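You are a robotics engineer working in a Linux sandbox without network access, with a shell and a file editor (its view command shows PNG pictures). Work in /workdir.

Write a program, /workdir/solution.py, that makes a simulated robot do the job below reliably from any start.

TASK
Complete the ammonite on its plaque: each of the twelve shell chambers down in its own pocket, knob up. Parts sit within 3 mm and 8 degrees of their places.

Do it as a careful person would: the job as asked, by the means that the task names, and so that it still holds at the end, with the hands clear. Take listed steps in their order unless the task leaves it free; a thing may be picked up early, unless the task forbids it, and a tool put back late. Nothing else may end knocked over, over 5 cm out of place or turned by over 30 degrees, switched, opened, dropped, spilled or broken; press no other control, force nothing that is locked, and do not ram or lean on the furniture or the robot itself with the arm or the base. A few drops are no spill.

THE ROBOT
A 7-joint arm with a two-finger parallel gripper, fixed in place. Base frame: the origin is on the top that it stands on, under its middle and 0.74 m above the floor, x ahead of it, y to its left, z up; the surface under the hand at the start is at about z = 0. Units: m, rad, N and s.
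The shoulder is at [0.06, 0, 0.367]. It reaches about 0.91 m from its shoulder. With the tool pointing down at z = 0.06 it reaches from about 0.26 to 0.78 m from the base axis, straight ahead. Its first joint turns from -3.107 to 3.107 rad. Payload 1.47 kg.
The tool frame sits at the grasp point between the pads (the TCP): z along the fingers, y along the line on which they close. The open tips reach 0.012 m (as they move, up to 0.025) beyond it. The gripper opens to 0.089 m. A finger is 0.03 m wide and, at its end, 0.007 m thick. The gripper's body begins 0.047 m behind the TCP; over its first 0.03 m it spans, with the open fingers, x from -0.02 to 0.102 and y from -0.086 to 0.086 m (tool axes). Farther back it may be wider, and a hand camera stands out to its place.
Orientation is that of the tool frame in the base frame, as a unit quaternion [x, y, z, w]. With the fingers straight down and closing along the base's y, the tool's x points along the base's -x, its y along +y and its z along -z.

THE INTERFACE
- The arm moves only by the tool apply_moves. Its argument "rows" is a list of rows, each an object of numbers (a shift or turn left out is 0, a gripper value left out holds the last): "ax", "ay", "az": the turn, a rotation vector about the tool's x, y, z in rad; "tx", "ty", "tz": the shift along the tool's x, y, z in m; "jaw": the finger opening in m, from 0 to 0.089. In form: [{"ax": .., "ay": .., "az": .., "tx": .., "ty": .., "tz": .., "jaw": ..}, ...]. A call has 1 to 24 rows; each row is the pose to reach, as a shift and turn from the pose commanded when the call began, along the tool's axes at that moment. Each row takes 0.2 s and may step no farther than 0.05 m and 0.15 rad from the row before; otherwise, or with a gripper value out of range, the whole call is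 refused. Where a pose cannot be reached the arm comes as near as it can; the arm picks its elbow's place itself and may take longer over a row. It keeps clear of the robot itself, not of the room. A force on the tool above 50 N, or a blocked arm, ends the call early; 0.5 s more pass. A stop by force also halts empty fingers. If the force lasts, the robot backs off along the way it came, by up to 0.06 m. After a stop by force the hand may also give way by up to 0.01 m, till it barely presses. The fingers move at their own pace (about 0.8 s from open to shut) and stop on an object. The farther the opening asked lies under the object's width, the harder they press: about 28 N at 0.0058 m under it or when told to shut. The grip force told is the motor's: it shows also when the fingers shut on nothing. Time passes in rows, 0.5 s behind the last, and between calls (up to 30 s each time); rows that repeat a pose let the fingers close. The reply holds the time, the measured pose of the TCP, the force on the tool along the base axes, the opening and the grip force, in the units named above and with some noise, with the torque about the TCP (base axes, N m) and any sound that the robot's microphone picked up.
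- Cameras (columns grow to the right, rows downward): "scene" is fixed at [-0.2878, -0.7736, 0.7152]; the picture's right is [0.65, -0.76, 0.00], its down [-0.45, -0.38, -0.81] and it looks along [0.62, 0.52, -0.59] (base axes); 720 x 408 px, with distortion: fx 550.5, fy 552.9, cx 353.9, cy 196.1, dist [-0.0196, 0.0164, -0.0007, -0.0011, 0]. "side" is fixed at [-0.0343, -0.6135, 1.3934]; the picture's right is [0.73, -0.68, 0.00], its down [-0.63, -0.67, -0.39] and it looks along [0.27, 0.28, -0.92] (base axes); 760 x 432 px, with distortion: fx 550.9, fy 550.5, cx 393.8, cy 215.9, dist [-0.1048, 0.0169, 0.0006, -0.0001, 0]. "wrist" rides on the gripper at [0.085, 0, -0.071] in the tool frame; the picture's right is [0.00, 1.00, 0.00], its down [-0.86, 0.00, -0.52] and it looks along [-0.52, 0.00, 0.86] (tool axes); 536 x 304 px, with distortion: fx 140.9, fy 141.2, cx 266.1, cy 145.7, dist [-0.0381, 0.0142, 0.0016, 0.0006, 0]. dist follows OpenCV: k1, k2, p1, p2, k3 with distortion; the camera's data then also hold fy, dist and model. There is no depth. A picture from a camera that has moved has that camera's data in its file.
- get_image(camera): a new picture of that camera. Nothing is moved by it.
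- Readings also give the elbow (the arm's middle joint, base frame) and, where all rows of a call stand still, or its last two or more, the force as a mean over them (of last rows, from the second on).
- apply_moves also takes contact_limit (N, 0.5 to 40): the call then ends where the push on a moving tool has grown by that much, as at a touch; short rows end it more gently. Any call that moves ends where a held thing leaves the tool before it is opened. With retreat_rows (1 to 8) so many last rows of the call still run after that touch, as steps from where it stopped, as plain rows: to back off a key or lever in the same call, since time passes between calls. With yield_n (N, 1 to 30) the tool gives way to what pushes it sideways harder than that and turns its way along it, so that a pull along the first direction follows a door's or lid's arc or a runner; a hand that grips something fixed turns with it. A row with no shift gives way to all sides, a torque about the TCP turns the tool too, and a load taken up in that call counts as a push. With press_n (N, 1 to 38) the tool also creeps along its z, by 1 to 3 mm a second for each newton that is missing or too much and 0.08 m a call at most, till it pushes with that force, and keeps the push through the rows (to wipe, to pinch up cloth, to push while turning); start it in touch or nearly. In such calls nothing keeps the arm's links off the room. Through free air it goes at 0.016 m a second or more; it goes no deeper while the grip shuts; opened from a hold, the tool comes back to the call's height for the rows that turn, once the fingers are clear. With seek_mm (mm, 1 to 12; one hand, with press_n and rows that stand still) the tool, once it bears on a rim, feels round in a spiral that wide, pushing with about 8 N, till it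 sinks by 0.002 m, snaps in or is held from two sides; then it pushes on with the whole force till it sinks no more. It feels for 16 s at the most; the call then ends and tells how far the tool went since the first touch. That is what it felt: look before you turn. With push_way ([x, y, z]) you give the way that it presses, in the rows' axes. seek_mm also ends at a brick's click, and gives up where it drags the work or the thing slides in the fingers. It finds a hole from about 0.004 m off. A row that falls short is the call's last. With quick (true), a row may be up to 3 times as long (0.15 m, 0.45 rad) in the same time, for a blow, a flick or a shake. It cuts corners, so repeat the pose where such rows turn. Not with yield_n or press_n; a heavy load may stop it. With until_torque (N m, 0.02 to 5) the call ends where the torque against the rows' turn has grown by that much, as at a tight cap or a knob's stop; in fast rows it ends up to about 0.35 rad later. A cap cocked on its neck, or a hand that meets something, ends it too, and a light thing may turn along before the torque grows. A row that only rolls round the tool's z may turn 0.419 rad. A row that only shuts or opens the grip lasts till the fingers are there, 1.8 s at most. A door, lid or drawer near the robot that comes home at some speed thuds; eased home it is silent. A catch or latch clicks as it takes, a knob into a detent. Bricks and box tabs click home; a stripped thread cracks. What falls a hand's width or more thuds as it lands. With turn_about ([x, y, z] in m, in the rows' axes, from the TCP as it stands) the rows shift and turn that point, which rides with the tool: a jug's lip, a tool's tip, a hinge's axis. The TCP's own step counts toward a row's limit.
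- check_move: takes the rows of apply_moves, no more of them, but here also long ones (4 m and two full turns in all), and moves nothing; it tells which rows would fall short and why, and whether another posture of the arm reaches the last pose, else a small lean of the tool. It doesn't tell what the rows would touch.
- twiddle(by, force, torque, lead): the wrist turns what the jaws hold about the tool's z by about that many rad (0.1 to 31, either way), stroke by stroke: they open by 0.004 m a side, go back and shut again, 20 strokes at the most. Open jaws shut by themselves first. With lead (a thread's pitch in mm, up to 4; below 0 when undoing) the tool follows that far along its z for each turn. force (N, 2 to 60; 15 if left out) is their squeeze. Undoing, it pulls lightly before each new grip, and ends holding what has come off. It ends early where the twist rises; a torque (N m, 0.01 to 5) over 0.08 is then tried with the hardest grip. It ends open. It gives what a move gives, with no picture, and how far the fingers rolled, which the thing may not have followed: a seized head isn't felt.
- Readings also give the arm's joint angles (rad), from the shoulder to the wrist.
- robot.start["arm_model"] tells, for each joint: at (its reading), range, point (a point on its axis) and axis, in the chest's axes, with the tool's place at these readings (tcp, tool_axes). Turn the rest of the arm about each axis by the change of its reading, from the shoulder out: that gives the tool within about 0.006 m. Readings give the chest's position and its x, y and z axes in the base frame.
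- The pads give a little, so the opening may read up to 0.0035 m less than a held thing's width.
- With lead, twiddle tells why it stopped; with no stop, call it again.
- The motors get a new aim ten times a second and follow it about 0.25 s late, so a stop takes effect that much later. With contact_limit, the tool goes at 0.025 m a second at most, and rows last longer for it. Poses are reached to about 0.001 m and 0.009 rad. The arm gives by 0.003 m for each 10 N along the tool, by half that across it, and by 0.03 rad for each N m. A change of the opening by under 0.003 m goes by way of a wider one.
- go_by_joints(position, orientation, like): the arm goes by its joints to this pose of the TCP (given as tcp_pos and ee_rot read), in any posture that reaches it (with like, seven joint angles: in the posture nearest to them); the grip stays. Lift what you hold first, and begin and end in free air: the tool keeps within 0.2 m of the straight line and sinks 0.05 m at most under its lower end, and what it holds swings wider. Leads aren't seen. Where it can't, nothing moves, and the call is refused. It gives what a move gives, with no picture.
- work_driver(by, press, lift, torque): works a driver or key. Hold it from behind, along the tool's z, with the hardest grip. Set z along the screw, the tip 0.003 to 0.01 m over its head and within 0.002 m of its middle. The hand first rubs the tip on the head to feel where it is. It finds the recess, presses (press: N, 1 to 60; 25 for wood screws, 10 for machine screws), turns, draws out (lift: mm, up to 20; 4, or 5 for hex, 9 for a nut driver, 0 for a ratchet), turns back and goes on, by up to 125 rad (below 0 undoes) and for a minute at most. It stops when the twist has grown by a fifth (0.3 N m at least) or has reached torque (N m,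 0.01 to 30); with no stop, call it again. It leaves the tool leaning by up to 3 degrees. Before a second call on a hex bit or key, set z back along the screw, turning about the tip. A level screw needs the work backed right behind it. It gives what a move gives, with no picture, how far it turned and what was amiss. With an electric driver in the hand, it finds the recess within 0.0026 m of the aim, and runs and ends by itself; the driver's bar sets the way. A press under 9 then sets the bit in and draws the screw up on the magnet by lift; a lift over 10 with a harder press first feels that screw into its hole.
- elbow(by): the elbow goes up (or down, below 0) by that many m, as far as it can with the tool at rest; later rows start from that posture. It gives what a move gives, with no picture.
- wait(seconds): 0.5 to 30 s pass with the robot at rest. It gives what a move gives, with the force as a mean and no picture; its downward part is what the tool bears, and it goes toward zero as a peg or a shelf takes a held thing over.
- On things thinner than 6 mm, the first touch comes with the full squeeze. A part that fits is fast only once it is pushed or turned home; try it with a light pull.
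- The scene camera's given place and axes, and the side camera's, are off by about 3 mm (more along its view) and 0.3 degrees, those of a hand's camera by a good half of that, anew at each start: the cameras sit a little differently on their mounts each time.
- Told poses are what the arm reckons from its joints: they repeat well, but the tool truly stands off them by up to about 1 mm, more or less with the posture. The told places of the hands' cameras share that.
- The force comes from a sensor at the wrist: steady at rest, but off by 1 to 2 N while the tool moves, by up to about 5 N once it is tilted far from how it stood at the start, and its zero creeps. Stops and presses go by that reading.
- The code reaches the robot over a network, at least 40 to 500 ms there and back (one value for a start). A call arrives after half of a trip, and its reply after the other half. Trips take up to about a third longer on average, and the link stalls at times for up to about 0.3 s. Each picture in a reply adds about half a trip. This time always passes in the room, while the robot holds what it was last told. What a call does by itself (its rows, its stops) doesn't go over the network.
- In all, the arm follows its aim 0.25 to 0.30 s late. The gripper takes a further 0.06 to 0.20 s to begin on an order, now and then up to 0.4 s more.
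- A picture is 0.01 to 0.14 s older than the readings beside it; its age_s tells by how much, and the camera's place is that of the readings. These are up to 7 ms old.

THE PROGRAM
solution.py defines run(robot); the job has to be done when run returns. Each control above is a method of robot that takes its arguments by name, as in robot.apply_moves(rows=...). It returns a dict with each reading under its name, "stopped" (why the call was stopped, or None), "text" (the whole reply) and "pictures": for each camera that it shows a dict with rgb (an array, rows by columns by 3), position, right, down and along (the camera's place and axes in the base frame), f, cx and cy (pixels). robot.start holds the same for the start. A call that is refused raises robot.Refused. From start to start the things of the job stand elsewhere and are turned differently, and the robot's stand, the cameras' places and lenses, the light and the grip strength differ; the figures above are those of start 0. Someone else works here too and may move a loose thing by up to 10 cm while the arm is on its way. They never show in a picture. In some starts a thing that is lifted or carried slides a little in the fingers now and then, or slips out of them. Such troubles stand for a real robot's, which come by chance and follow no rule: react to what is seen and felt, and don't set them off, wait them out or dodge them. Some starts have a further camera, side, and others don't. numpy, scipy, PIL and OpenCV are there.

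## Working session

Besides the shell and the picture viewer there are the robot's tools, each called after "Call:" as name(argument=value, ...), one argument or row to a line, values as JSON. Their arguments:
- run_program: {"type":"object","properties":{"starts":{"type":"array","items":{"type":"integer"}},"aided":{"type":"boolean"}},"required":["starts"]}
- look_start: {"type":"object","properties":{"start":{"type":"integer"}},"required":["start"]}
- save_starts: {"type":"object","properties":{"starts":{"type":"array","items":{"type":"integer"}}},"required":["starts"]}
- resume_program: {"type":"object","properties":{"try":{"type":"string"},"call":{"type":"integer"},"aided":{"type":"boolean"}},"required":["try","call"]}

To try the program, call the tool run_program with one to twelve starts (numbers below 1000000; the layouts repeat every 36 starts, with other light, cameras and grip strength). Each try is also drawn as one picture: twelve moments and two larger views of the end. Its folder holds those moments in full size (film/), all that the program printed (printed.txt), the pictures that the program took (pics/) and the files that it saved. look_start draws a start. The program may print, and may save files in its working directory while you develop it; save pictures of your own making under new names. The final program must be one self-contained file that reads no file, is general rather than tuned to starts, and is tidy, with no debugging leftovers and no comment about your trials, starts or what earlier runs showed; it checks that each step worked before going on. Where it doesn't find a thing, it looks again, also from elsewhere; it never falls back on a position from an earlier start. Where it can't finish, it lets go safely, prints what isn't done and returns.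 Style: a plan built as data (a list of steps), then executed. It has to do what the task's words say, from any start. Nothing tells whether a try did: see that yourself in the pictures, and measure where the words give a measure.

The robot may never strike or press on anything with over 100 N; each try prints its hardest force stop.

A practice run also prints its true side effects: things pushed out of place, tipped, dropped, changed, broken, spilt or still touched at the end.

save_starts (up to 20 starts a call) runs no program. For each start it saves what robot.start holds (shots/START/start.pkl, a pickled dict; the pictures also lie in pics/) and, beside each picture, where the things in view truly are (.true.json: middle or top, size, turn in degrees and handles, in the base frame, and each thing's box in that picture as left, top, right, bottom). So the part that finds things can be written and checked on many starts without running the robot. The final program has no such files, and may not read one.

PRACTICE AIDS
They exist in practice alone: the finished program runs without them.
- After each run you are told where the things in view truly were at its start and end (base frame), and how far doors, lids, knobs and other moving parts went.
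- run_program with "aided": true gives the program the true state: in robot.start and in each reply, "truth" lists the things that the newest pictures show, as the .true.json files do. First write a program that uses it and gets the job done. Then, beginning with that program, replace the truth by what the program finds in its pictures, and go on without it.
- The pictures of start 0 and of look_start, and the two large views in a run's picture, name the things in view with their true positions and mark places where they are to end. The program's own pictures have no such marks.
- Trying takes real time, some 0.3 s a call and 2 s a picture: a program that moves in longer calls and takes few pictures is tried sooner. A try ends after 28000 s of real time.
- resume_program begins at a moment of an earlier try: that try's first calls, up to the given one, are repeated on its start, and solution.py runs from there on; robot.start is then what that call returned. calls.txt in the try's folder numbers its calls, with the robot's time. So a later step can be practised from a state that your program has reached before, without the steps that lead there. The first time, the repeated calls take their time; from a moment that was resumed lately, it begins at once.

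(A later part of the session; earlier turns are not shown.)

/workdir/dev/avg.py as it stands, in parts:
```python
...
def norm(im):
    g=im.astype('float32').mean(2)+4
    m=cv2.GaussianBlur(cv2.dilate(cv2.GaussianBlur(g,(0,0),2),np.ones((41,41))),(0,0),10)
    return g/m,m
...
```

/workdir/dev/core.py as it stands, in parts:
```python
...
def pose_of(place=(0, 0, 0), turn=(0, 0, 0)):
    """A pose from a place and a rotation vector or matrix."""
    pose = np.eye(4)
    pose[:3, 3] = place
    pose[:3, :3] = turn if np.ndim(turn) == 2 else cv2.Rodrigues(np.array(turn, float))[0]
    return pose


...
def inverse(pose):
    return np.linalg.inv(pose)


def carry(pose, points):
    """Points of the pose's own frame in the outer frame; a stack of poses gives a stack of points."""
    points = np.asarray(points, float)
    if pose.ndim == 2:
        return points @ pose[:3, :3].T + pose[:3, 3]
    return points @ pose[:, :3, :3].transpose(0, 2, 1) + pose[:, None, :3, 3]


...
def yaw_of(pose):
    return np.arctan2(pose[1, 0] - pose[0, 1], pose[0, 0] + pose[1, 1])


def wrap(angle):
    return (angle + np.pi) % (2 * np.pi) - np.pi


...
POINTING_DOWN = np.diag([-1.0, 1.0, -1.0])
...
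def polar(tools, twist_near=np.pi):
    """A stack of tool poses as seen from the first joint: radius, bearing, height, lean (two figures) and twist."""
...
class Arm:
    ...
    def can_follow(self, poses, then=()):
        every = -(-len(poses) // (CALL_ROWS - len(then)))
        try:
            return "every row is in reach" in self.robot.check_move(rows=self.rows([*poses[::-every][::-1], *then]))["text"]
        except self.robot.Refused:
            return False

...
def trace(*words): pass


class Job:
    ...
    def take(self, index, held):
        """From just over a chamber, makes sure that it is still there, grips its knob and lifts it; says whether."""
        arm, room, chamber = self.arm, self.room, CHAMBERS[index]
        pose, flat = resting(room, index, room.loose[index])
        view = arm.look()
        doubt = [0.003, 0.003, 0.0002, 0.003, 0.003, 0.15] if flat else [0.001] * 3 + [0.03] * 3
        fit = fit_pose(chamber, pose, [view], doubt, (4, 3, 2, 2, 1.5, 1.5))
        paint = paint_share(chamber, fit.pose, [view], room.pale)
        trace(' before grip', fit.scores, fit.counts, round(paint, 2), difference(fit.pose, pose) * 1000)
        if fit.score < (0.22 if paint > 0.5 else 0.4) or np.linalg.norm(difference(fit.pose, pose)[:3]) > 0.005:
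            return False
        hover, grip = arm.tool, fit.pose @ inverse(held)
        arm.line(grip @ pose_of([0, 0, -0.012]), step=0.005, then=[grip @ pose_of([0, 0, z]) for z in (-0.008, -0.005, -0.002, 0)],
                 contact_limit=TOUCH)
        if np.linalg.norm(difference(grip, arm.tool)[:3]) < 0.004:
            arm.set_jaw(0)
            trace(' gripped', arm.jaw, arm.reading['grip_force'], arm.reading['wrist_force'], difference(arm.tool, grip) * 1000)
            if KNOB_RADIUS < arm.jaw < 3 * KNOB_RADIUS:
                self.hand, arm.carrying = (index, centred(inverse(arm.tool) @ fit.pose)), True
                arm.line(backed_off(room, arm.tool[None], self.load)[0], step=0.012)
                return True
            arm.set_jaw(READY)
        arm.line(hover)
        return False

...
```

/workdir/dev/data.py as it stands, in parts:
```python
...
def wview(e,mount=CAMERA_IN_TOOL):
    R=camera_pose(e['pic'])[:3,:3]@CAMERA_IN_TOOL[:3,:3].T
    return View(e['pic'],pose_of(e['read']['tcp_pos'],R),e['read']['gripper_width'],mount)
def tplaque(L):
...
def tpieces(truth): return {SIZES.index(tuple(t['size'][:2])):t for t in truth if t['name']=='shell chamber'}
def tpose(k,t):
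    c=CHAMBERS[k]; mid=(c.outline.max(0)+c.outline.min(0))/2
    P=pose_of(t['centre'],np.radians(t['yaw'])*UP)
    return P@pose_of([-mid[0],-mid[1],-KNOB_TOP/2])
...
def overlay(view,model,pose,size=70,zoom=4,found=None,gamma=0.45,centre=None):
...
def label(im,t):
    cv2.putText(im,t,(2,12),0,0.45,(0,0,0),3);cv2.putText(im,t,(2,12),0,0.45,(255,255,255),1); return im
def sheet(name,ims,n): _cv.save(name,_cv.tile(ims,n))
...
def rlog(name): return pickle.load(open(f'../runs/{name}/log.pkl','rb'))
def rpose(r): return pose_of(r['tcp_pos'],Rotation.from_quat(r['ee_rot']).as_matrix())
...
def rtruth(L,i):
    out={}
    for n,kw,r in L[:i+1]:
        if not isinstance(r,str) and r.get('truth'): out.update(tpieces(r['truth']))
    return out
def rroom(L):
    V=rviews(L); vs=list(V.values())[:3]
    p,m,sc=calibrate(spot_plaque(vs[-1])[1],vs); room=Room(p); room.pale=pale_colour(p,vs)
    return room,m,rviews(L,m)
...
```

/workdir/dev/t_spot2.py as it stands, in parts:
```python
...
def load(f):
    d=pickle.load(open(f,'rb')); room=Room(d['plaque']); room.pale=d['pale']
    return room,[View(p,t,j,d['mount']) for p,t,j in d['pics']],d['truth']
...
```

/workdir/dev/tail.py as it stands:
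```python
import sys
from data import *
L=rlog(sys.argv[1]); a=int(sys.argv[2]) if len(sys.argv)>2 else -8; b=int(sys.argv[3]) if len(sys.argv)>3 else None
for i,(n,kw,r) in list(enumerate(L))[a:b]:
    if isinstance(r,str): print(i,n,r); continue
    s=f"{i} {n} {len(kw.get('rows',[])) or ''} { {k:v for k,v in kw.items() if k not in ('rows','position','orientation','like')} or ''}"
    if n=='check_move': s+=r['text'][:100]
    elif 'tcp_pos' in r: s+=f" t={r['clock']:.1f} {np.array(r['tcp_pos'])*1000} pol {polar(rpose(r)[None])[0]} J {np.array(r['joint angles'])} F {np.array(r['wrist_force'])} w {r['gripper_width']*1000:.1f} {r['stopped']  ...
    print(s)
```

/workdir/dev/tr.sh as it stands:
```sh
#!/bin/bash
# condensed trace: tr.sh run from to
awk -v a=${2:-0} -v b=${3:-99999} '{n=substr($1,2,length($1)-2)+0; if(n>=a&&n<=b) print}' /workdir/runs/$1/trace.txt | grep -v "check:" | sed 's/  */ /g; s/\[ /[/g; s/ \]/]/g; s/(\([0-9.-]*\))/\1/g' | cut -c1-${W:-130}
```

View /workdir/view/sp.png

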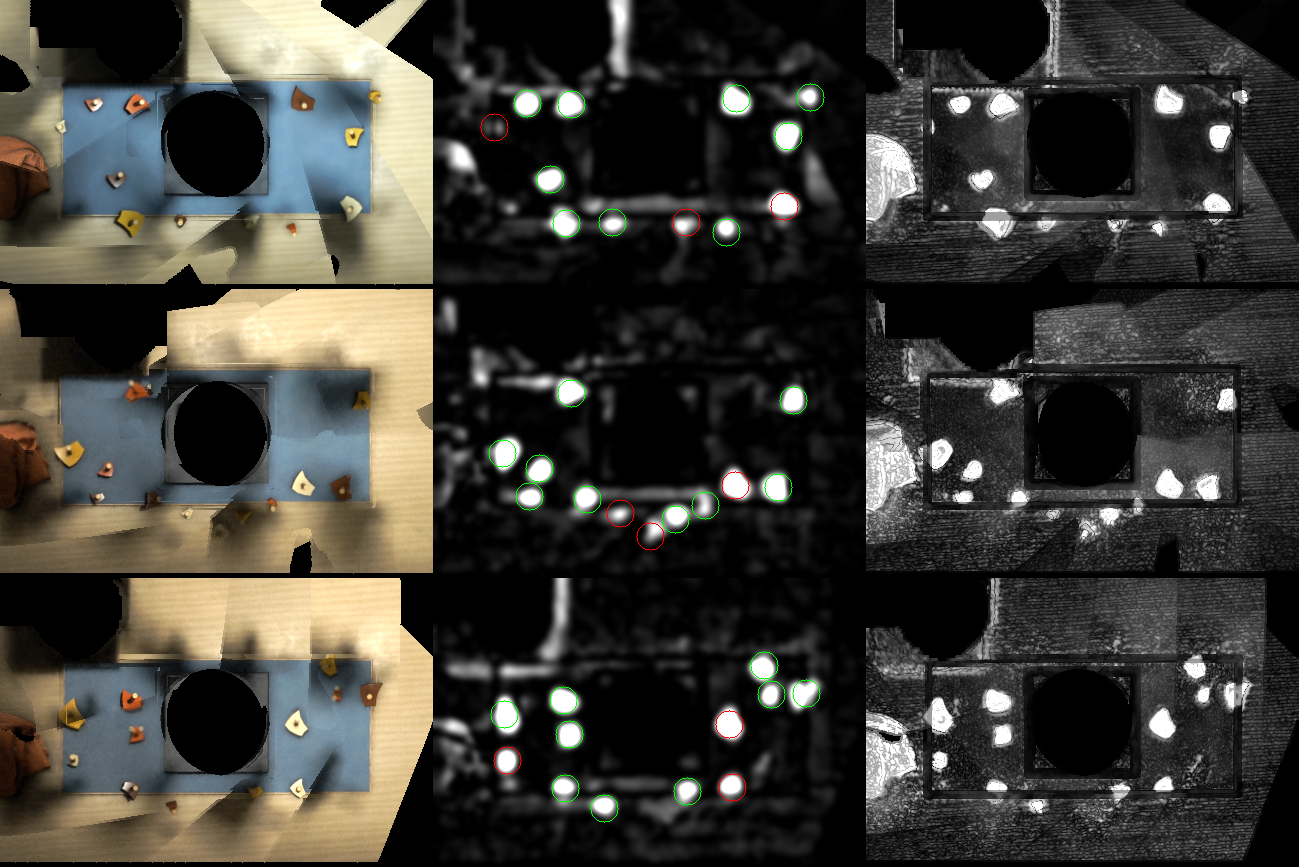

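```bash
cd /workdir/dev; cat > ins.py <<'E'
import re,sys,collections
import numpy as np
num=lambda s:[float(x) for x in re.findall(r'-?\d+\.?\d*(?:e-?\d+)?',s)]
for s in sys.argv[1:]:
    out=[];cur=None
    for l in open(f'../runs/{s}/trace.txt'):
        w=l.split(']',1)[1]
        if w.startswith(' GRIP'): k=int(w.split()[1]); cur=None
        if w.startswith('  in hand'):
            cur=[k,num(w)[0],[]]; out.append(cur)
        if w.startswith('  pocket') and cur: cur.append(num(w)[0])
        if w.startswith('  probe'):
            v=num(w); cur[2].append((tuple(int(x) for x in v[:3]),v[5]))
    print(s[4:],' '.join('%d:%s'%(c[0],('-' if not c[2] else '.' if len(c[2])==1 and c[2][0][1]<2 else ('%d%d%d'%c[2][-1][0] if c[2][-1][1]<2 else 'FAIL(%.2f,%.2f,z%.0f)'%(c[1],c[3],c[2][-1][1])))) for c in out))
E
python ins.py 011_start{39,40,43,44,46,54,55,59,61,64}
```

```text
start39 0:. 2:. 3:-100 4:. 5:FAIL(0.82,0.94,z8) 5:-1-10 6:FAIL(0.31,0.98,z11) 6:FAIL(0.36,0.98,z3) 6:010 7:. 8:. 9:. 10:. 11:. 1:- 1:- 1:- 1:FAIL(0.80,0.97,z3) 1:FAIL(0.50,0.96,z6)
start40 0:-100 1:FAIL(0.85,0.96,z6) 1:-1-10 2:. 3:- 3:0-10 4:-100 7:. 8:. 10:. 11:-100 6:- 6:- 6:- 6:- 6:- 6:FAIL(0.90,0.99,z6) 6:- 6:- 6:FAIL(0.81,0.98,z8) 6:FAIL(0.84,0.97,z8)
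start43 0:. 1:. 2:. 3:010 4:-100 5:. 6:. 7:. 8:. 9:. 10:-100 11:.
start44 0:100 2:. 3:100 4:. 5:. 6:-100 7:. 8:. 9:. 10:-100 11:-100
start46 0:. 3:. 4:010 5:-100 6:-100 7:. 8:FAIL(0.66,0.97,z8) 8:00-1 9:. 10:-100 11:. 0:FAIL(0.42,0.94,z11) 0:FAIL(0.40,0.95,z11) 1:. 3:.
start54 2:-100 3:. 4:. 5:-100 6:. 7:. 8:-100 9:. 10:. 11:. 0:0-10 1:.
start55 0:-100 1:-100 2:FAIL(0.75,0.95,z11) 2:FAIL(0.63,0.95,z11) 2:FAIL(0.88,0.94,z7) 2:FAIL(0.89,0.94,z8) 2:. 3:. 4:-100 5:. 6:. 7:. 8:-100 9:FAIL(0.74,0.92,z6) 9:FAIL(0.71,0.90,z12) 9:-100 10:. 11:FAIL(0.61,0.87,z9) 11:.
start59 0:-100 2:. 3:. 4:. 5:. 6:. 7:. 8:. 9:-100 11:-100 8:.
start61 1:FAIL(0.79,0.95,z4) 1:FAIL(0.73,0.94,z3) 1:. 2:. 3:. 5:-100 6:. 7:. 8:. 9:-100 10:.
start64 0:. 2:FAIL(0.64,0.94,z8) 2:. 3:. 4:. 6:FAIL(0.64,0.98,z8) 6:-110 7:-100 8:. 9:FAIL(0.74,0.93,z5) 9:FAIL(0.77,0.94,z5) 9:. 10:. 11:. 1:FAIL(0.72,0.94,z8) 1:FAIL(0.69,0.95,z8)
```

```bash
cd /workdir; W=150 dev/tr.sh 011_start55 415 530 | grep -v inspect | awk '/probe/{c++; if(c>2) next} !/probe/{c=0} {print}' | head -50; W=150 dev/tr.sh 011_start61 185 245 | grep -v inspect | awk '/probe/{c++; if(c>5) next} !/probe/{c=0} {print}'
```

```text
[415] probe (-1, 0, 0) [0.41 0.1 0.04 0.43 0.6 0.06] [-0.1, -0.2, 1.5]
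[418] knob 1 [0.9] [22] [-0.27 -0.03 -0.05]
[421] GRIP 2 slant 0 [12. -0. 36.88] cost 0.20 1.23 [0.29 0.31 0.09 0. -0.01 2.18]
[422] before grip [0.92] [68] 0.7 [-0.94 -0.21 -0.1 1.06 0.35 -21.11]
[424] gripped 0.0121 27.9 [-0.1, -0.2, 1.5] [0.34 -0.29 0.01 -6.06 3.54 -3.63]
[429] in hand [0.75] [39] [1.36 0.27 0.26 1.02 -3.31 -42.47]
[429] pocket [0.95] [440] [0.14 -0.28 -0.03 1.63 -3.11 0.1]
[430] probe (0, 0, 0) [0.68 0.7 2.57 5.27 -0. 0.78] [-0.2, 0.2, 2.2]
[431] probe (1, 0, 0) [-0.87 -0.94 11.07 -2.83 -1.39 -7.38] [0.0, -0.2, 1.9]
[438] in hand [0.63] [39] [0.15 -0.03 0.01 0.56 3.34 -35.46]
[438] pocket [0.95] [453] [0.09 -0.32 -0.03 2.07 -2.9 0.18]
[439] probe (0, 0, 0) [0.36 0.46 10.22 2.58 4.33 -0.62] [0.0, 0.2, 2.3]
[440] probe (0, 0, 1) [-1.05 -0.42 10.82 2.45 4.35 -8.1] [-0.5, -0.3, 1.9]
[448] aside [0.33 0.21 0.1 0. -0. 3.2]
[449] down [0.07 0.12 2.52 -0.02 -0.95 -3.17] [0.2, -0.1, 1.9]
[461] plaque 0.6191895008087158 0.9628652046958328 [285.48 -249.4 -0.] [-1.07 0.78 -0.36 -0.2 -0.92 -0.02]
[467] found 2 [394.06 71.32 9.] -121 1
[471] GRIP 2 slant 0 [10. 0. 36.88] cost 0.49 1.53 [0.34 0.24 0.08 -0. 0. 1.84]
[472] before grip [0.9] [68] 0.91 [-0.06 0.04 -0.05 0.43 -0.25 -5.88]
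[474] gripped 0.0121 27.7 [-0.4, -0.1, 2.5] [-0.45 -0.18 0.56 -3.87 2.28 -3.05]
[478] in hand [0.88] [35] [-0.43 -0.08 -0.09 0.03 4.92 -0.2]
[478] pocket [0.94] [471] [-0.22 -0.07 0.38 -1.25 -2.06 -0.07]
[479] probe (0, 0, 0) [-0.51 -0.39 6.75 -3.38 2.73 -3.28] [-0.3, 0.3, 2.0]
[480] probe (1, 0, 0) [-0.32 0.26 7.15 2.93 3.12 -1.35] [-0.8, 0.2, 2.1]
[487] in hand [0.89] [35] [-0.03 -0.04 -0. 0.9 0.75 -1.29]
[487] pocket [0.94] [476] [-0.14 -0.27 0.48 -1.1 -2.08 0.55]
[488] probe (0, 0, 0) [0.06 0.14 6.64 -6.47 4.62 1.25] [-0.8, 0.2, 2.2]
[489] probe (0, 0, 1) [0.21 -0.08 7.14 3.66 4.03 -3.13] [-0.6, 0.3, 2.3]
[497] aside [0.33 0.21 0.1 -0. 0. 3.19]
[498] down [0.05 0.06 -0.12 -1.89 2.43 -0.93] [-0.4, 0.2, 2.7]
[511] plaque 0.6463290452957153 0.9629203677413274 [285.45 -249.48 -0.] [-1.32 0.74 -0.19 0. -1.04 -0.02]
[517] found 2 [394.15 71.4 9.] -45 0
[519] GRIP 2 slant 0 [8. 0. 36.88] cost 0.62 1.53 [0.34 0.2 0.08 0. 0. 3.72]
[520] before grip [0.77] [65] 0.01 [0.28 -0.53 -0.03 0.11 -0.18 -31.2]
[522] gripped 0.0121 28.1 [-0.5, 0.0, 1.7] [-0.06 0.38 0.55 1.02 2.77 3.03]
[526] in hand [0.69] [33] [0.1 0.01 -0.1 -0.24 3.17 -15.95]
[526] pocket [0.95] [486] [-0.52 -0.01 -0.12 0.3 -3.13 0.43]
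[527] probe (0, 0, 0) [0.12 -0.11 0.19 5.49 2.6 -2.17] [-0.4, -0.5, 1.8]
[530] knob 2 [0.71] [22] [0.04 -0.32 0.06]
[185] found 0 [372.79 -360.91 40.82] 103 120
[187] GRIP 1 slant 0 [12. 0. 36.88] cost 0.27 1.38 [0.71 -0.71 0.09 -0. 0. 4.12]
[188] before grip [0.67] [62] 0.89 [-0.04 -0.3 0.01 -0.31 -0.42 -10.99]
[190] gripped 0.0115 27.5 [0.8, -0.6, 1.2] [-0. 0.28 -0.29 -0.91 -5.79 6.24]
[194] in hand [0.79] [37] [0.89 0.03 0.15 -0.49 3.78 10.66]
[194] pocket [0.95] [368] [0.03 0.47 0.06 -0.41 -2.84 0.62]
[195] probe (0, 0, 0) [0.26 -0.36 3.09 -1.55 -3.83 -6.33] [0.8, -0.4, 0.6]
[196] probe (1, 0, 0) [0.07 -0.09 2.98 -2.15 2.14 5.81] [0.8, -0.3, 0.6]
[197] probe (-1, 0, 0) [-0.85 -0.74 10.89 -2.13 2.14 -2.34] [0.0, -0.2, 0.7]
[198] probe (0, 1, 0) [0.73 1.03 2.89 -1.56 -3.83 -2.34] [0.1, -0.4, 0.5]
[199] probe (0, -1, 0) [0.18 -1.05 4.29 0.42 -3.64 1.83] [2.2, -1.7, -1.6]
[203] in hand [0.73] [37] [0.09 0.23 0. -0.08 6.56 0.64]
[203] pocket [0.94] [377] [0.07 0.12 -0.06 -0.5 -2.5 0.34]
[204] probe (0, 0, 0) [0.4 0.14 3.22 -5.43 0.94 -6.67] [0.4, -0.1, 0.2]
[205] probe (0, 0, 1) [0.71 0.09 7.02 -0.98 -2.66 -5.04] [0.7, -0.9, -0.5]
[206] probe (0, 0, -1) [-0.14 -0.42 3.12 6.83 -2.03 9.78] [1.3, -0.3, 0.4]
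[207] probe (1, 1, 0) [-0.22 0.1 3.22 -3.25 -0.86 -4.69] [0.3, -0.3, 0.7]
[208] probe (-1, -1, 0) [0.91 -0.21 7.02 -3.25 -0.86 1.48] [2.0, -1.3, -0.1]
[213] aside [0.4 -1.25 0.1 -0. 0.01 3.08]
[214] down [0.44 -1.33 3.32 -4.05 -6.89 -0.82] [0.3, -0.4, 0.6]
[226] plaque 0.7034057378768921 0.9514894049932889 [450.33 -286.07 -0.] [1.55 -0.45 -2.07 0.22 -0.47 -0.]
[233] found 1 [190.25 -396.87 9.] 95 1
[236] GRIP 1 slant 0 [12. 0. 36.88] cost 0.19 1.51 [0.42 -1.23 0.08 0. -0. 0.97]
[237] before grip [0.88] [62] 0.98 [-0.71 0.19 -0.07 -0.92 -1.07 -29.12]
[239] gripped 0.012 28.6 [0.5, -0.9, 0.4] [0.51 0.49 0.17 2.91 0.77 1.91]
[243] in hand [0.71] [35] [-0.15 -0.06 -0.12 0.06 4.76 -61.41]
[243] pocket [0.97] [559] [0.03 0.4 -0.32 -0.99 0.7 0.54]
[244] probe (0, 0, 0) [-0.21 -0.4 0.25 -1.99 0.47 5.87] [0.0, -0.5, 0.3]
```

```bash
cd /workdir/dev; cat > slides.py <<'E'
import sys,re
from data import *
for s in sys.argv[1:]:
    L=rlog(s); grips={}
    for l in open(f'../runs/{s}/trace.txt'):
        n=int(l[1:l.index(']')]); w=l.split(']',1)[1].split()
        if w and w[0]=='GRIP': k=int(w[1]); sl=w[3]
        if w and w[0]=='gripped': grips[n]=(k,sl)
    for n,(k,sl) in grips.items():
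        seq=[]
        for i in range(n,min(n+14,len(L))):
            name,kw,r=L[i]
            if isinstance(r,str) or 'tcp_pos' not in r or name=='check_move': continue
            if i>n and (r['gripper_width']>0.014 or 'contact_limit' in kw): break
            t=tpieces(r.get('truth') or []).get(k)
            if t is None: continue
            T=rpose(r); p=carry(inverse(T),t['centre'])*1000
            yaw=np.degrees(wrap(np.radians(t['yaw'])-yaw_of(T@pose_of(turn=POINTING_DOWN))))
            seq.append((i,p,yaw,t['tilt'],r['gripper_width']))
        if len(seq)>1:
            d=seq[-1][1]-seq[0][1]
            if np.linalg.norm(d)>1.9 and np.linalg.norm(d)<15: print(s[4:],k,'sl',sl,' '.join('#%d %s y%.0f t%d'%(i,np.round(p-seq[0][1]).astype(int),y-seq[0][2],t) for i,p,y,t,w in seq))
    del L
E
OMP_NUM_THREADS=1 python slides.py 011_start{39,40,43,44,46,54,55,59,61,64} | sed 's/  */ /g; s/\[ /[/g' | cut -c1-190
```

```text
start39 6 sl 0 #683 [0 0 0] y0 t0 #684 [0 0 1] y0 t0 #686 [1 0 3] y4 t0
start40 2 sl -15 #219 [0 0 0] y0 t0 #220 [0 0 0] y0 t0 #222 [1 -2 1] y2 t17 #223 [1 -2 0] y1 t15 #225 [2 -2 1] y0 t0
start40 3 sl 0 #235 [0 0 0] y0 t0 #236 [-1 0 0] y0 t0 #238 [0 -1 1] y1 t0 #239 [0 -1 0] y1 t0 #241 [-1 -1 0] y1 t0 #244 [-2 -1 0] y0 t0
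start40 6 sl 0 #713 [0 0 0] y0 t0 #714 [0 1 1] y0 t0 #716 [-1 1 0] y-0 t0
start40 6 sl 0 #764 [0 0 0] y0 t0 #765 [-1 1 1] y0 t0 #767 [-2 1 0] y1 t0
start40 6 sl 0 #781 [0 0 0] y0 t0 #782 [0 -1 1] y0 t0 #784 [-2 0 1] y1 t0
start40 7 sl -15 #834 [0 0 0] y0 t0 #835 [1 0 1] y-1 t0 #837 [2 0 -1] y-1 t0
start40 6 sl 15 #1125 [0 0 0] y0 t1 #1126 [0 0 1] y0 t1 #1128 [0 0 0] y1 t0 #1131 [-1 0 4] y-0 t1
start54 0 sl 0 #230 [0 0 0] y0 t0 #231 [0 -1 0] y0 t0 #233 [0 -2 1] y1 t0
start54 0 sl 0 #265 [0 0 0] y0 t0 #266 [1 0 0] y0 t0 #268 [1 -2 1] y-0 t1
start55 0 sl 90 #281 [0 0 0] y0 t90 #282 [0 -1 -1] y1 t90 #284 [1 0 1] y72 t45 #285 [2 0 0] y57 t29
start55 1 sl 0 #407 [0 0 0] y0 t0 #408 [0 -1 1] y0 t0 #410 [1 -1 1] y0 t0 #411 [1 -1 1] y0 t0
start55 2 sl 0 #424 [0 0 0] y0 t0 #425 [-1 0 1] y-0 t0 #427 [-1 1 0] y-0 t1 #428 [-1 1 3] y4 t0
start55 3 sl 0 #536 [0 0 0] y0 t1 #537 [0 0 0] y0 t1 #539 [-2 0 1] y0 t0
start55 9 sl 0 #692 [0 0 0] y0 t0 #693 [0 0 4] y0 t1 #695 [2 -1 7] y0 t0 #696 [2 -1 7] y-1 t0
start55 11 sl 0 #769 [0 0 0] y0 t9 #770 [0 0 0] y0 t9 #772 [0 0 3] y1 t0
start55 11 sl 0 #787 [0 0 0] y0 t0 #788 [0 -1 1] y0 t0 #790 [-1 -1 2] y5 t1
start61 1 sl 0 #190 [0 0 0] y0 t1 #191 [0 0 3] y0 t0 #193 [0 -1 4] y-0 t0
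start64 9 sl 0 #927 [0 0 0] y0 t0 #928 [0 0 6] y-1 t1 #930 [0 0 5] y-1 t1
start64 9 sl 0 #1008 [0 0 0] y0 t0 #1009 [1 0 4] y0 t2 #1011 [1 0 4] y0 t1
```

```bash
cd /workdir/dev; cat > ins2.py <<'E'
import re,sys,collections
import numpy as np
np.set_printoptions(precision=2,suppress=True)
num=lambda s:[float(x) for x in re.findall(r'-?\d+\.?\d*(?:e-?\d+)?',s)]
rows=[]
for s in sys.argv[1:]:
    cur=None;first=False
    for l in open(f'../runs/{s}/trace.txt'):
        w=l.split(']',1)[1]
        if w.startswith(' GRIP'): k=int(w.split()[1]); g=num(w); cur=None; first=True
        if w.startswith('  before'): b=num(w)
        if w.startswith('  in hand'):
            cur=dict(s=s,k=k,g=g,b=b,h=num(w),p=[],first=first); first=False; rows.append(cur)
        if w.startswith('  probe'): v=num(w); cur['p'].append((tuple(int(x) for x in v[:3]),v[5],v[3:5]))
G=collections.defaultdict(list)
for c in rows:
    if c['first'] and c['p'] and c['h'][0]>0.6 and c['g'][1]==0:
        key=c['p'][-1][0] if c['p'][-1][1]<2 else 'fail'
        G[key].append([c['k'],c['h'][0],*c['h'][2:],c['g'][2],c['p'][0][1]])
for k,v in G.items(): v=np.array(v); print(k,len(v),'\n mean',v.mean(0),'\n sd  ',v.std(0))
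print(np.array(G['fail']))
E
python ins2.py 011_start{39,40,43,44,46,54,55,59,61,64} 010_start0
```

```text
(0, 0, 0) 54 
 mean [ 5.87  0.81 -0.21  0.09 -0.02  0.19  1.12 -1.81  8.7   0.04] 
 sd   [ 3.28  0.09  0.31  0.18  0.1   1.05  4.52 13.79  1.4   0.25]
(-1, 0, 0) 20 
 mean [ 6.    0.82 -0.13  0.09  0.   -0.2   2.26  5.06  8.7   7.24] 
 sd   [ 3.74  0.07  0.29  0.21  0.11  1.78  3.7  16.59  1.31  0.44]
fail 12 
 mean [ 4.75  0.74  0.27  0.21  0.03  0.14  0.83 -3.71  9.33  7.33] 
 sd   [ 3.56  0.08  0.5   0.2   0.14  0.96  4.33 34.41  1.7   2.59]
(0, 1, 0) 3 
 mean [ 4.33  0.76  0.1   0.12 -0.02  0.02  2.58 11.71  8.    7.37] 
 sd   [ 1.25  0.06  0.17  0.06  0.02  0.73  8.05 16.23  0.    0.56]
(1, 0, 0) 1 
 mean [ 3.    0.9  -0.72  0.06  0.03 -0.82  1.08  1.97  8.    7.03] 
 sd   [0. 0. 0. 0. 0. 0. 0. 0. 0. 0.]
[[  5.     0.82  -0.39  -0.13  -0.14  -1.44   9.46 -73.32   8.     7.58]
 [  1.     0.85   0.22   0.27   0.07  -1.53   1.69 -18.64  12.     6.93]
 [  8.     0.66   0.52   0.15  -0.07   0.17  -1.49  43.41   8.     7.89]
 [  2.     0.75   1.36   0.27   0.26   1.02  -3.31 -42.47  12.     2.57]
 [  2.     0.88  -0.43  -0.08  -0.09   0.03   4.92  -0.2   10.     6.75]
 [  9.     0.74   0.5    0.39   0.15   0.19  -6.92  -1.45   8.     6.46]
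 [ 11.     0.61   0.21   0.2   -0.16   0.36   2.58 -40.85   8.     9.71]
 [  1.     0.79   0.89   0.03   0.15  -0.49   3.78  10.66  12.     3.09]
 [  2.     0.64  -0.32   0.29   0.04  -0.27  -1.98  50.66   8.     7.73]
 [  6.     0.64   0.15   0.14   0.08   0.74  -0.45  21.09   8.     7.9 ]
 [  9.     0.74   0.38   0.43   0.24   1.97  -2.98  -5.18   8.    12.86]
 [  1.     0.72   0.1    0.62  -0.15   0.9    4.69  11.76  10.     8.5 ]]
```

```bash
cd /workdir/dev; cat >> ins2.py <<'E'
D=np.array([[c['k'],c['b'][0],c['h'][0],c['b'][-1],c['h'][-1],c['b'][-6],c['b'][-5]] for c in rows if c['first'] and c['g'][1]==0 and c['h'][0]>0.6 and abs(c['h'][-1])<45])
for name,m in (('small',D[:,0]<4),('mid',(D[:,0]>=4)&(D[:,0]<8)),('large',D[:,0]>=8)):
    C=np.cov(D[m,3:5].T); print(name,m.sum(),'hover',np.sqrt(max(-C[0,1],0)),'inspect',np.sqrt(C[0,0]+C[0,1]),'inhand',np.sqrt(C[1,1]+C[0,1]),'means',D[m,3:5].mean(0),'xy sd',D[m,5:].std(0), 'scores',D[m,1:3].mean(0))
E
python ins2.py 011_start{39,40,43,44,46,54,55,59,61,64} 010_start0 | tail -3
cat > t_ih.py <<'E'
from data import *
import re
ims=[]
for s,k,i in (('39',5,None),('46',8,None),('64',2,None),('64',6,None),('40',1,None),('55',2,478)):
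    L=rlog('011_start'+s); room,m,V=rroom(L)
    kk=None
    for l in open(f'../runs/011_start{s}/trace.txt'):
        n=int(l[1:l.index(']')]); w=l.split(']',1)[1].split()
        if w and w[0]=='GRIP': kk=int(w[1]); sl=w[3]
        if w and w[0]=='before': nb=n
        if w[:2]==['in','hand'] and kk==k and (i is None or n==i): break
    for j in (nb,n):
        v=V[j]; t=rtruth(L,j-1)[k]; P=tpose(k,t)
        ims.append(label(overlay(v,None,P,size=70,zoom=3),'%s #%d k%d'%(s,j,k)))
    del L,V
sheet('ih.png',ims[::2]+ims[1::2],6)
E
OMP_NUM_THREADS=1 python t_ih.py
```

```text
small 27 hover 0.0 inspect 30.36879778518371 inhand 22.61784119165532 means [ 1.59 -1.35] xy sd [0.4  0.36] scores [0.8  0.81]
mid 29 hover 0.0 inspect 15.9825990545013 inhand 18.06939748560009 means [2.27 3.81] xy sd [0.42 0.5 ] scores [0.81 0.8 ]
large 31 hover 1.0627890878068371 inspect 9.186420623451102 inhand 12.898143477310613 means [ 0.03 -2.03] xy sd [0.43 0.49] scores [0.83 0.81]
```

View /workdir/view/ih.png

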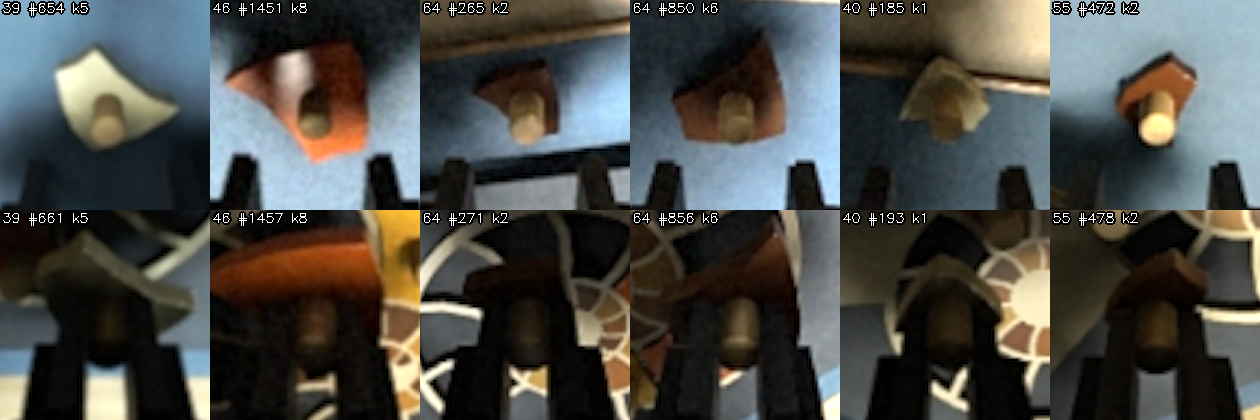

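```bash
cd /workdir; grep -E "found (4|11|0) " runs/011_start61/trace.txt | head; grep -c check: runs/011_start61/trace.txt; awk '{n=substr($1,2,length($1)-2)+0; if(n>=342&&n<=385) print}' runs/011_start61/trace.txt | cut -c1-200 | sed -n '1,12p'; cd dev; python tail.py 011_start61 343 350 | cut -c1-200; cd ..; grep -E "found 1 " runs/011_start44/trace.txt;  awk '{n=substr($1,2,length($1)-2)+0; if(n>=154&&n<=170) print}' runs/011_start44/trace.txt | cut -c1-200 | head -5; grep -E "found (9|5) " runs/011_start40/trace.txt | head -5; grep -E "found 10 " runs/011_start59/trace.txt;  grep -E "found 2 " runs/011_start46/trace.txt
```

```text
[54]  found 0 [ 192.98 -308.51    9.  ] -89 1
[85]  found 11 [ 801.55 -288.      9.  ] 40 1
[91]  found 4 [ 754.66 -184.86    9.  ] 60 0
[185]  found 0 [ 372.79 -360.91   40.82] 103 120
169
[342]  probe (0, 0, 0) [ 0.18 -0.08  0.22 -3.23 -3.93 -1.84] [0.3, -0.2, 0.4]
[345]  knob 3 [0.69] [22] [-0.13  0.49  0.16]
[350]   check: would fall short: row 1, 2, 3, 4, 5, 6, 7, 8, 9, 10, 11, 12 (row 1: joint 7 at its end (1 is at the shoulder); short by 0.023 m and 0.052 rad; another
[351]   check: would fall short: row 1, 2, 3, 4, 5, 6, 7, 8, 9, 10, 11, 12, 13, 14 (row 1: joint 7 at its end (1 is at the shoulder); short by 0.02 m and 0.07 rad; a
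[352]   check: would fall short: row 8, 9, 10, 11, 12, 13, 14 (row 8: the arm is stretched; short by 0.025 m and 0.244 rad; another posture of the arm reaches the la
[353]   check: would fall short: row 1, 2, 3, 4, 5, 6, 7, 8, 9, 10, 11, 12, 13, 14, 15, 16, 17 (row 1: joint 7 at its end (1 is at the shoulder); short by 0.016 m an
[354]   check: would fall short: row 9, 10, 11, 12, 13, 14, 15 (row 9: the arm is stretched; short by 0.023 m and 0.244 rad; another posture of the arm reaches the l
[355]   check: would fall short: row 1, 2, 3, 4, 5, 6, 7, 8, 9 (row 1: joint 7 at its end (1 is at the shoulder); short by 0.031 m and 0.035 rad; another posture of 
[356]   check: would fall short: row 1, 2, 3, 4, 5, 6, 7, 8, 9 (row 1: joint 7 at its end (1 is at the shoulder); short by 0.032 m and 0.035 rad; another posture of 
[357]   check: would fall short: row 1, 2, 3, 4, 5, 6, 7, 8, 9 (row 1: joint 7 at its end (1 is at the shoulder); short by 0.014 m and 0.017 rad; another posture of 
[358]   check: would fall short: row 6, 7, 8, 9, 10, 11 (row 6: joint 7 at its end (1 is at the shoulder); short by 0.014 m and 0.035 rad; another posture of the arm
[359]   check: would fall short: row 10, 11, 12, 13, 14, 15, 16 (row 10: the arm is stretched; short by 0.017 m and 0.192 rad; another posture of the arm reaches the
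343 apply_moves 2  t=723.3 [ 453.3 -217.6   59.8] pol [ 0.45 -0.51  0.06  0.   -0.    2.25] J [ 0.28  1.46 -1.33  1.79 -1.63 -1.32  3.05] F [ 0.2 -0.4  0. ] w 17.5 
344 apply_moves 3  t=724.8 [ 452.8 -217.8   93.5] pol [ 0.45 -0.51  0.09  0.   -0.    2.25] J [ 0.29  1.4  -1.38  1.81 -1.69 -1.35  3.05] F [ 0.7 -0.2  0. ] w 17.5 
345 get_image  {'camera': 'wrist'}
346 go_by_joints   t=726.5 [ 452.7 -217.9   92.9] pol [ 0.45 -0.51  0.09  0.   -0.    2.25] J [ 0.28  1.38 -1.36  1.8  -1.71 -1.33  3.06] F [ 0.6 -0.4  0.1] w 17.5 
347 go_by_joints   t=727.6 [ 452.7 -218.    93.2] pol [ 0.45 -0.51  0.09  0.   -0.    2.25] J [ 0.29  1.38 -1.36  1.8  -1.71 -1.33  3.06] F [ 0.4 -0.6 -0.2] w 17.5 
348 go_by_joints   t=728.7 [ 452.7 -218.    93.2] pol [ 0.45 -0.51  0.09  0.   -0.    2.25] J [ 0.29  1.38 -1.36  1.8  -1.71 -1.33  3.06] F [ 0.6 -0.5  0.1] w 17.5 
349 go_by_joints   t=729.8 [ 452.7 -218.    93.2] pol [ 0.45 -0.51  0.09  0.   -0.    2.25] J [ 0.29  1.38 -1.36  1.8  -1.71 -1.33  3.06] F [ 0.4 -0.5 -0.1] w 17.5 
[142]  found 1 [224.7  112.48  13.47] 19 107
[154]  probe (1, 0, 0) [ 0.44  0.57  0.25  0.77 -0.91  4.49] [-0.2, 0.1, 0.4]
[157]  knob 0 [0.66] [22] [0.39 0.19 0.14]
[159] GRIP 2 slant 0 [ 8.    0.   36.88] cost 0.14 1.29 [ 0.42 -0.35  0.08  0.    0.    2.44]
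[160]  before grip [0.69] [68] 0.76 [-0.39 -0.04  0.02 -0.3  -0.66 15.98]
[162]  gripped 0.0119 28.1 [-0.3, 0.2, 0.2] [-0.11 -0.52  0.11 -5.17 -0.82 -1.19]
[50]  found 5 [ 379.39 -346.02    9.  ] 121 1
[143]  found 9 [ 497.04 -246.12    0.  ] -121 2
[323]  found 9 [ 282.14 -238.37   35.96] -60 146
[351]  found 5 [ 221.11 -206.72   25.52] -87 11
[374]  found 5 [ 220.98 -206.77   25.57] -87 15
[58]  found 10 [ 423.33 -564.92    9.  ] 50 1
[693]  found 10 [ 321.87 -320.66   24.69] -155 9
[743]  found 10 [ 245.3  -324.02   45.81] -123 137
[852]  found 2 [ 388.04 -150.18   10.82] -23 7
[1552]  found 2 [ 299.9  -356.09   43.42] -85 121
```

```bash
cd /workdir/dev; python tail.py 011_start61 0 24 | grep -v -E "check_move|get_image" | cut -c1-150; python - <<'E'
import pickle,glob,numpy as np
np.set_printoptions(precision=2,suppress=True,linewidth=200)
for s in range(36):
    d=pickle.load(open(f'/workdir/shots/{s}/start.pkl','rb'))
    j=np.array(d['joint angles'])
    if abs(j[2])>0.4 or j[5]<0 or abs(j[4])>0.4: print(s,j,d['tcp_pos'],np.round(d['ee_rot'],2))
print(d['arm_model']['range'])
print(np.array(d['arm_model']['at']),np.array(d['arm_model']['point']).round(3),np.array(d['arm_model']['axis']).round(2),d['arm_model']['tcp'])
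E
```

```text
0 start   t=0.0 [  23.8 -364.2  319.1] pol [ 0.37 -1.67  0.32  0.    0.    1.67] J [-1.75 -0.34  0.07  2.41  0.03  1.07  1.45] F [0. 0. 0.] w 88.8 
2 apply_moves 15  t=5.6 [ 451.6 -288.1  109.4] pol [ 0.49 -0.63  0.11 -0.   -0.    1.75] J [-1.09  0.48  0.45  2.17 -0.38  0.57  1.67] F [ 0.4 -0.1  0
4 go_by_joints   t=7.6 [ 451.3 -288.2  109.3] pol [ 0.49 -0.63  0.11  0.    0.    1.75] J [-0.77  0.43  0.13  2.18 -0.1   0.53  1.46] F [0.1 0.  0.3] 
6 apply_moves 7  t=10.3 [ 452.  -287.6  110.2] pol [ 0.49 -0.63  0.11 -0.   -0.    2.53] J [-0.9   0.44  0.26  2.18 -0.21  0.55  0.76] F [ 0.4 -0.1  0
9 apply_moves 9  t=13.9 [ 452.  -288.1  109.8] pol [ 0.49 -0.63  0.11 -0.   -0.01  3.58] J [-1.1   0.48  0.46  2.17 -0.4   0.56 -0.15] F [ 0.1 -0.1 -0
11 go_by_joints   t=16.8 [ 452.7 -288.3  110.1] pol [ 0.49 -0.63  0.11 -0.   -0.    3.58] J [-0.79  0.43  0.15  2.18 -0.12  0.53 -0.35] F [ 0.1 -0.2  
13 apply_moves 5  t=19.1 [ 543.6 -412.2  166.9] pol [ 0.64 -0.71  0.17  0.   -0.    3.58] J [-0.79  0.74  0.11  1.46 -0.09  0.95 -0.39] F [ 0.1  0.  -
16 apply_moves 6  t=22.3 [ 722.1 -388.9  153.7] pol [ 0.77 -0.53  0.15 -0.   -0.35  3.59] J [-0.6   1.04  0.12  1.08 -0.16  0.68 -0.37] F [ 0.1 -1.5  
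19 apply_moves 8  t=25.7 [ 716.6 -139.9  154. ] pol [ 0.67 -0.21  0.15  0.   -0.35  3.58] J [-0.39  0.7   0.2   1.71 -0.28  0.41 -0.26] F [-0.4 -0.8  
22 apply_moves 6  t=28.8 [ 545.  -120.2  166.6] pol [ 0.5  -0.24  0.17  0.   -0.    3.6 ] J [-0.51  0.34  0.28  2.11 -0.14  0.7  -0.36] F [0.5 0.2 0. 
3 [ 1.31 -1.   -0.92  2.38 -0.74  1.53 -2.41] [0.3902, 0.007, 0.3491] [ 0.  1. -0.  0.]
4 [ 1.58 -0.55 -1.21  2.31 -0.57  1.11 -2.44] [0.4529, 0.0962, 0.2882] [0. 1. 0. 0.]
6 [-1.87 -0.89  1.26  2.26  0.86  1.35  2.12] [0.4433, -0.1342, 0.2907] [-0.  1.  0.  0.]
18 [-1.84 -0.94  1.28  2.28  0.91  1.36  2.14] [0.4487, -0.114, 0.2813] [-0.  1.  0.  0.]
25 [-1.73 -0.95  1.32  2.3   0.94  1.33  2.24] [0.4574, -0.0701, 0.2645] [-0.  1.  0.  0.]
35 [-1.01 -0.26  0.66  2.36  0.18  0.99  2.67] [0.4356, -0.1253, 0.2907] [ 0.  1.  0. -0.]
[[-3.05433, 3.05433], [-2.02458, 2.05949], [-3.05433, 3.05433], [-0.05236, 3.15905], [-3.05433, 3.05433], [-1.65806, 3.10669], [-3.05433, 3.05433]]
[-1.01 -0.26  0.66  2.36  0.19  0.99  2.67] [[ 0.06  0.    0.  ]
 [ 0.06  0.    0.  ]
 [ 0.02  0.06  0.28]
 [ 0.07  0.05  0.29]
 [ 0.37 -0.09  0.17]
 [ 0.37 -0.09  0.17]
 [ 0.44 -0.13  0.07]] [[ 0.    0.    1.  ]
 [ 0.85  0.53  0.  ]
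 [-0.13  0.21  0.97]
 [ 0.36  0.92 -0.15]
 [ 0.75 -0.38 -0.55]
 [ 0.45  0.89 -0.  ]
 [-0.    0.   -1.  ]] [0.4355, -0.1254, -0.0762]
```

```bash
cd /workdir/dev; cat > jt.py <<'E'
import sys
from data import *
L=rlog(sys.argv[1]); a,b=int(sys.argv[2]),int(sys.argv[3]); last=None
for i,(n,kw,r) in enumerate(L[:b]):
    if i<a or isinstance(r,str) or n in('check_move','get_image'): continue
    j=np.array(r['joint angles'])
    if last is None or np.abs(j-last).max()>0.25: print(i,n[:5],np.round(polar(rpose(r)[None])[0],2),j)
    last=j
E
python jt.py 011_start61 22 200 | sed 's/  */ /g' | head -45
```

```text
22 apply [ 0.5 -0.24 0.17 0. -0. 3.6 ] [-0.51 0.34 0.28 2.11 -0.14 0.7 -0.36]
25 apply [ 0.29 -0.41 0.17 -0. -0.01 3.6 ] [-0.58 -0.3 0.2 2.88 0.1 0.56 -0.53]
28 apply [ 0.2 -1.22 0.16 -0.03 0.29 4.96] [-0.91 -0.41 -0.34 2.93 -0.19 0.9 -1.65]
31 apply [ 0.42 -1.46 0.17 0. 0.01 4.92] [-0.95 0.15 -0.51 2.4 0.12 0.62 -1.87]
33 go_by [ 0.42 -1.46 0.17 -0. 0. 4.93] [-1.41 0.13 -0.05 2.41 0.01 0.61 -1.79]
35 apply [ 0.5 -1.01 0.17 0. 0. 4.91] [-1.13 0.34 0.12 2.09 -0.06 0.71 -1.73]
38 apply [ 0.6 -1.03 0.08 -0. -0.01 4.99] [-1.11 0.79 0.09 1.65 -0.11 0.7 -1.78]
41 apply [ 0.58 -0.95 0.08 0. 0. 3.85] [-0.85 0.73 -0.11 1.77 0.12 0.65 -0.79]
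44 apply [ 0.32 -1.12 0.08 -0. -0. 3.97] [-0.91 0.16 -0.18 2.77 0.12 0.21 -0.91]
47 apply [ 0.37 -1.04 0.08 -0.01 0. 4.93] [-1.06 0.25 0.02 2.6 -0.03 0.29 -1.76]
53 apply [ 0.35 -1.19 0.08 0. -0. 5.69] [-1.31 0.21 0.1 2.68 -0.09 0.25 -2.49]
59 apply [ 0.3 -1.46 0.08 -0.01 -0. 4.93] [-1.31 0.1 -0.14 2.86 0.05 0.18 -1.82]
62 apply [ 0.4 -1.66 0.08 0. 0. 5.04] [-1.54 0.33 -0.11 2.48 0.11 0.34 -1.98]
65 apply [ 0.38 -1.54 0.08 -0. -0. 3.86] [-1.19 0.28 -0.3 2.58 0.28 0.3 -0.93]
69 apply [ 0.58 -0.44 0.08 0. 0. 3.91] [-0.6 0.72 0.17 1.76 -0.18 0.67 -0.65]
72 apply [ 0.63 -0.4 0.08 -0. 0. 4.91] [-0.69 0.89 0.36 1.5 -0.39 0.82 -1.54]
75 apply [ 0.7 -0.56 0.08 -0. -0.01 4.72] [-0.7 1.15 0.27 0.98 -0.29 1.03 -1.45]
78 apply [ 0.69 -0.48 0.08 -0. 0. 3.58] [-0.53 1.09 0.09 1.08 -0.1 0.98 -0.4 ]
81 apply [ 0.72 -0.41 0.09 0.01 -0.35 3.61] [-0.52 0.98 0.13 1.41 -0.19 0.42 -0.36]
84 apply [ 0.77 -0.38 0.1 -0. -0.35 4.63] [-0.57 1.15 0.32 1.06 -0.45 0.64 -1.27]
87 apply [ 0.7 -0.34 0.08 -0. -0. 4.44] [-0.49 1.2 0.32 0.91 -0.34 1.07 -1.17]
90 apply [ 0.71 -0.27 0.08 -0. 0.01 3.58] [-0.35 1.24 0.19 0.81 -0.2 1.11 -0.37]
93 apply [ 0.45 -1.19 0.08 0. -0.01 3.64] [-1.18 0.41 -0.01 2.32 0.02 0.4 -0.52]
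96 apply [ 0.5 -1.17 0.08 -0.01 0. 4.65] [-1.37 0.54 0.2 2.11 -0.22 0.52 -1.35]
99 apply [ 0.7 -0.77 0.08 0. -0.01 4.71] [-0.91 1.17 0.27 0.94 -0.29 1.05 -1.46]
102 apply [ 0.69 -0.7 0.08 -0. 0. 3.86] [-0.77 1.12 0.14 1.01 -0.14 1.01 -0.65]
105 apply [ 0.14 0.22 0.1 -0.22 0.56 4.74] [-0.37 0.02 0.75 2.88 -0.18 0.85 -1.28]
108 apply [0.25 0.6 0.09 0. 0.6 2.79] [ 0.06 0.33 0.51 2.5 -0.2 0.96 0.52]
109 apply [0.15 0.6 0.09 0. 0.6 2.8 ] [ 0.01 0.09 0.56 2.85 -0.07 0.82 0.4 ]
112 apply [ 0.13 -0.7 0.12 0.09 0.59 2.65] [-0.65 -0.11 -0.12 2.92 0.04 0.93 0.39]
115 apply [ 0.19 -0.92 0.12 -0.05 0.6 1.83] [-0.71 0.08 -0.17 2.69 -0.02 0.97 1.37]
118 apply [ 0.21 -1.75 0.09 0.05 0.3 0.54] [-1.11 0.01 -0.67 2.89 0.09 0.55 2.49]
121 apply [ 0.19 -1.92 0.09 0. 0.6 3.06] [-1.17 0.23 -0.7 2.69 0.21 0.88 -0.08]
125 apply [ 0.67 -0.71 0.08 -0.01 -0.27 3.05] [-0.58 0.86 -0.14 1.6 0.22 0.42 -0.05]
129 apply [ 0.79 -0.61 0.08 -0. -0.35 0.43] [-0.37 1.35 -0.56 0.8 0.72 0.77 2.45]
132 apply [ 0.33 -1.17 0.09 0.22 -0.14 1. ] [-0.66 0.18 -0.45 2.71 1.23 0.3 1.02]
134 apply [ 0.34 -1.15 0.05 0.22 -0.15 0.98] [-0.7 0.38 -0.37 2.6 1.55 0.34 0.75]
136 apply [ 0.33 -1.18 0.1 0.23 -0.14 1.02] [-0.65 0.12 -0.5 2.74 1.1 0.31 1.1 ]
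138 apply [ 0.44 -0.84 0.1 -0.07 -0.13 3.65] [-0.49 0.33 -0.3 2.47 0.09 0.24 -0.53]
145 apply [ 0.46 -0.86 0.09 -0. 0. 4.66] [-0.98 0.4 0.1 2.29 -0.1 0.45 -1.44]
148 apply [ 0.49 -0.88 0.09 -0. -0. 5.73] [-1.19 0.51 0.3 2.14 -0.29 0.53 -2.38]
151 apply [ 0.43 -0.73 0.09 0. -0. 2.66] [-0.46 0.35 -0.25 2.4 0.22 0.41 0.32]
152 apply [ 0.42 -0.71 0.1 -0. 0. 2.15] [-0.33 0.34 -0.35 2.43 0.29 0.41 0.78]
156 apply [ 0.46 -0.8 0.1 0. 0. 1.45] [-0.47 0.43 -0.3 2.28 0.28 0.47 1.49]
163 apply [ 0.44 -0.82 0.17 -0. -0. 2.78] [-0.71 0.18 -0.1 2.34 0.03 0.62 0.35]
```

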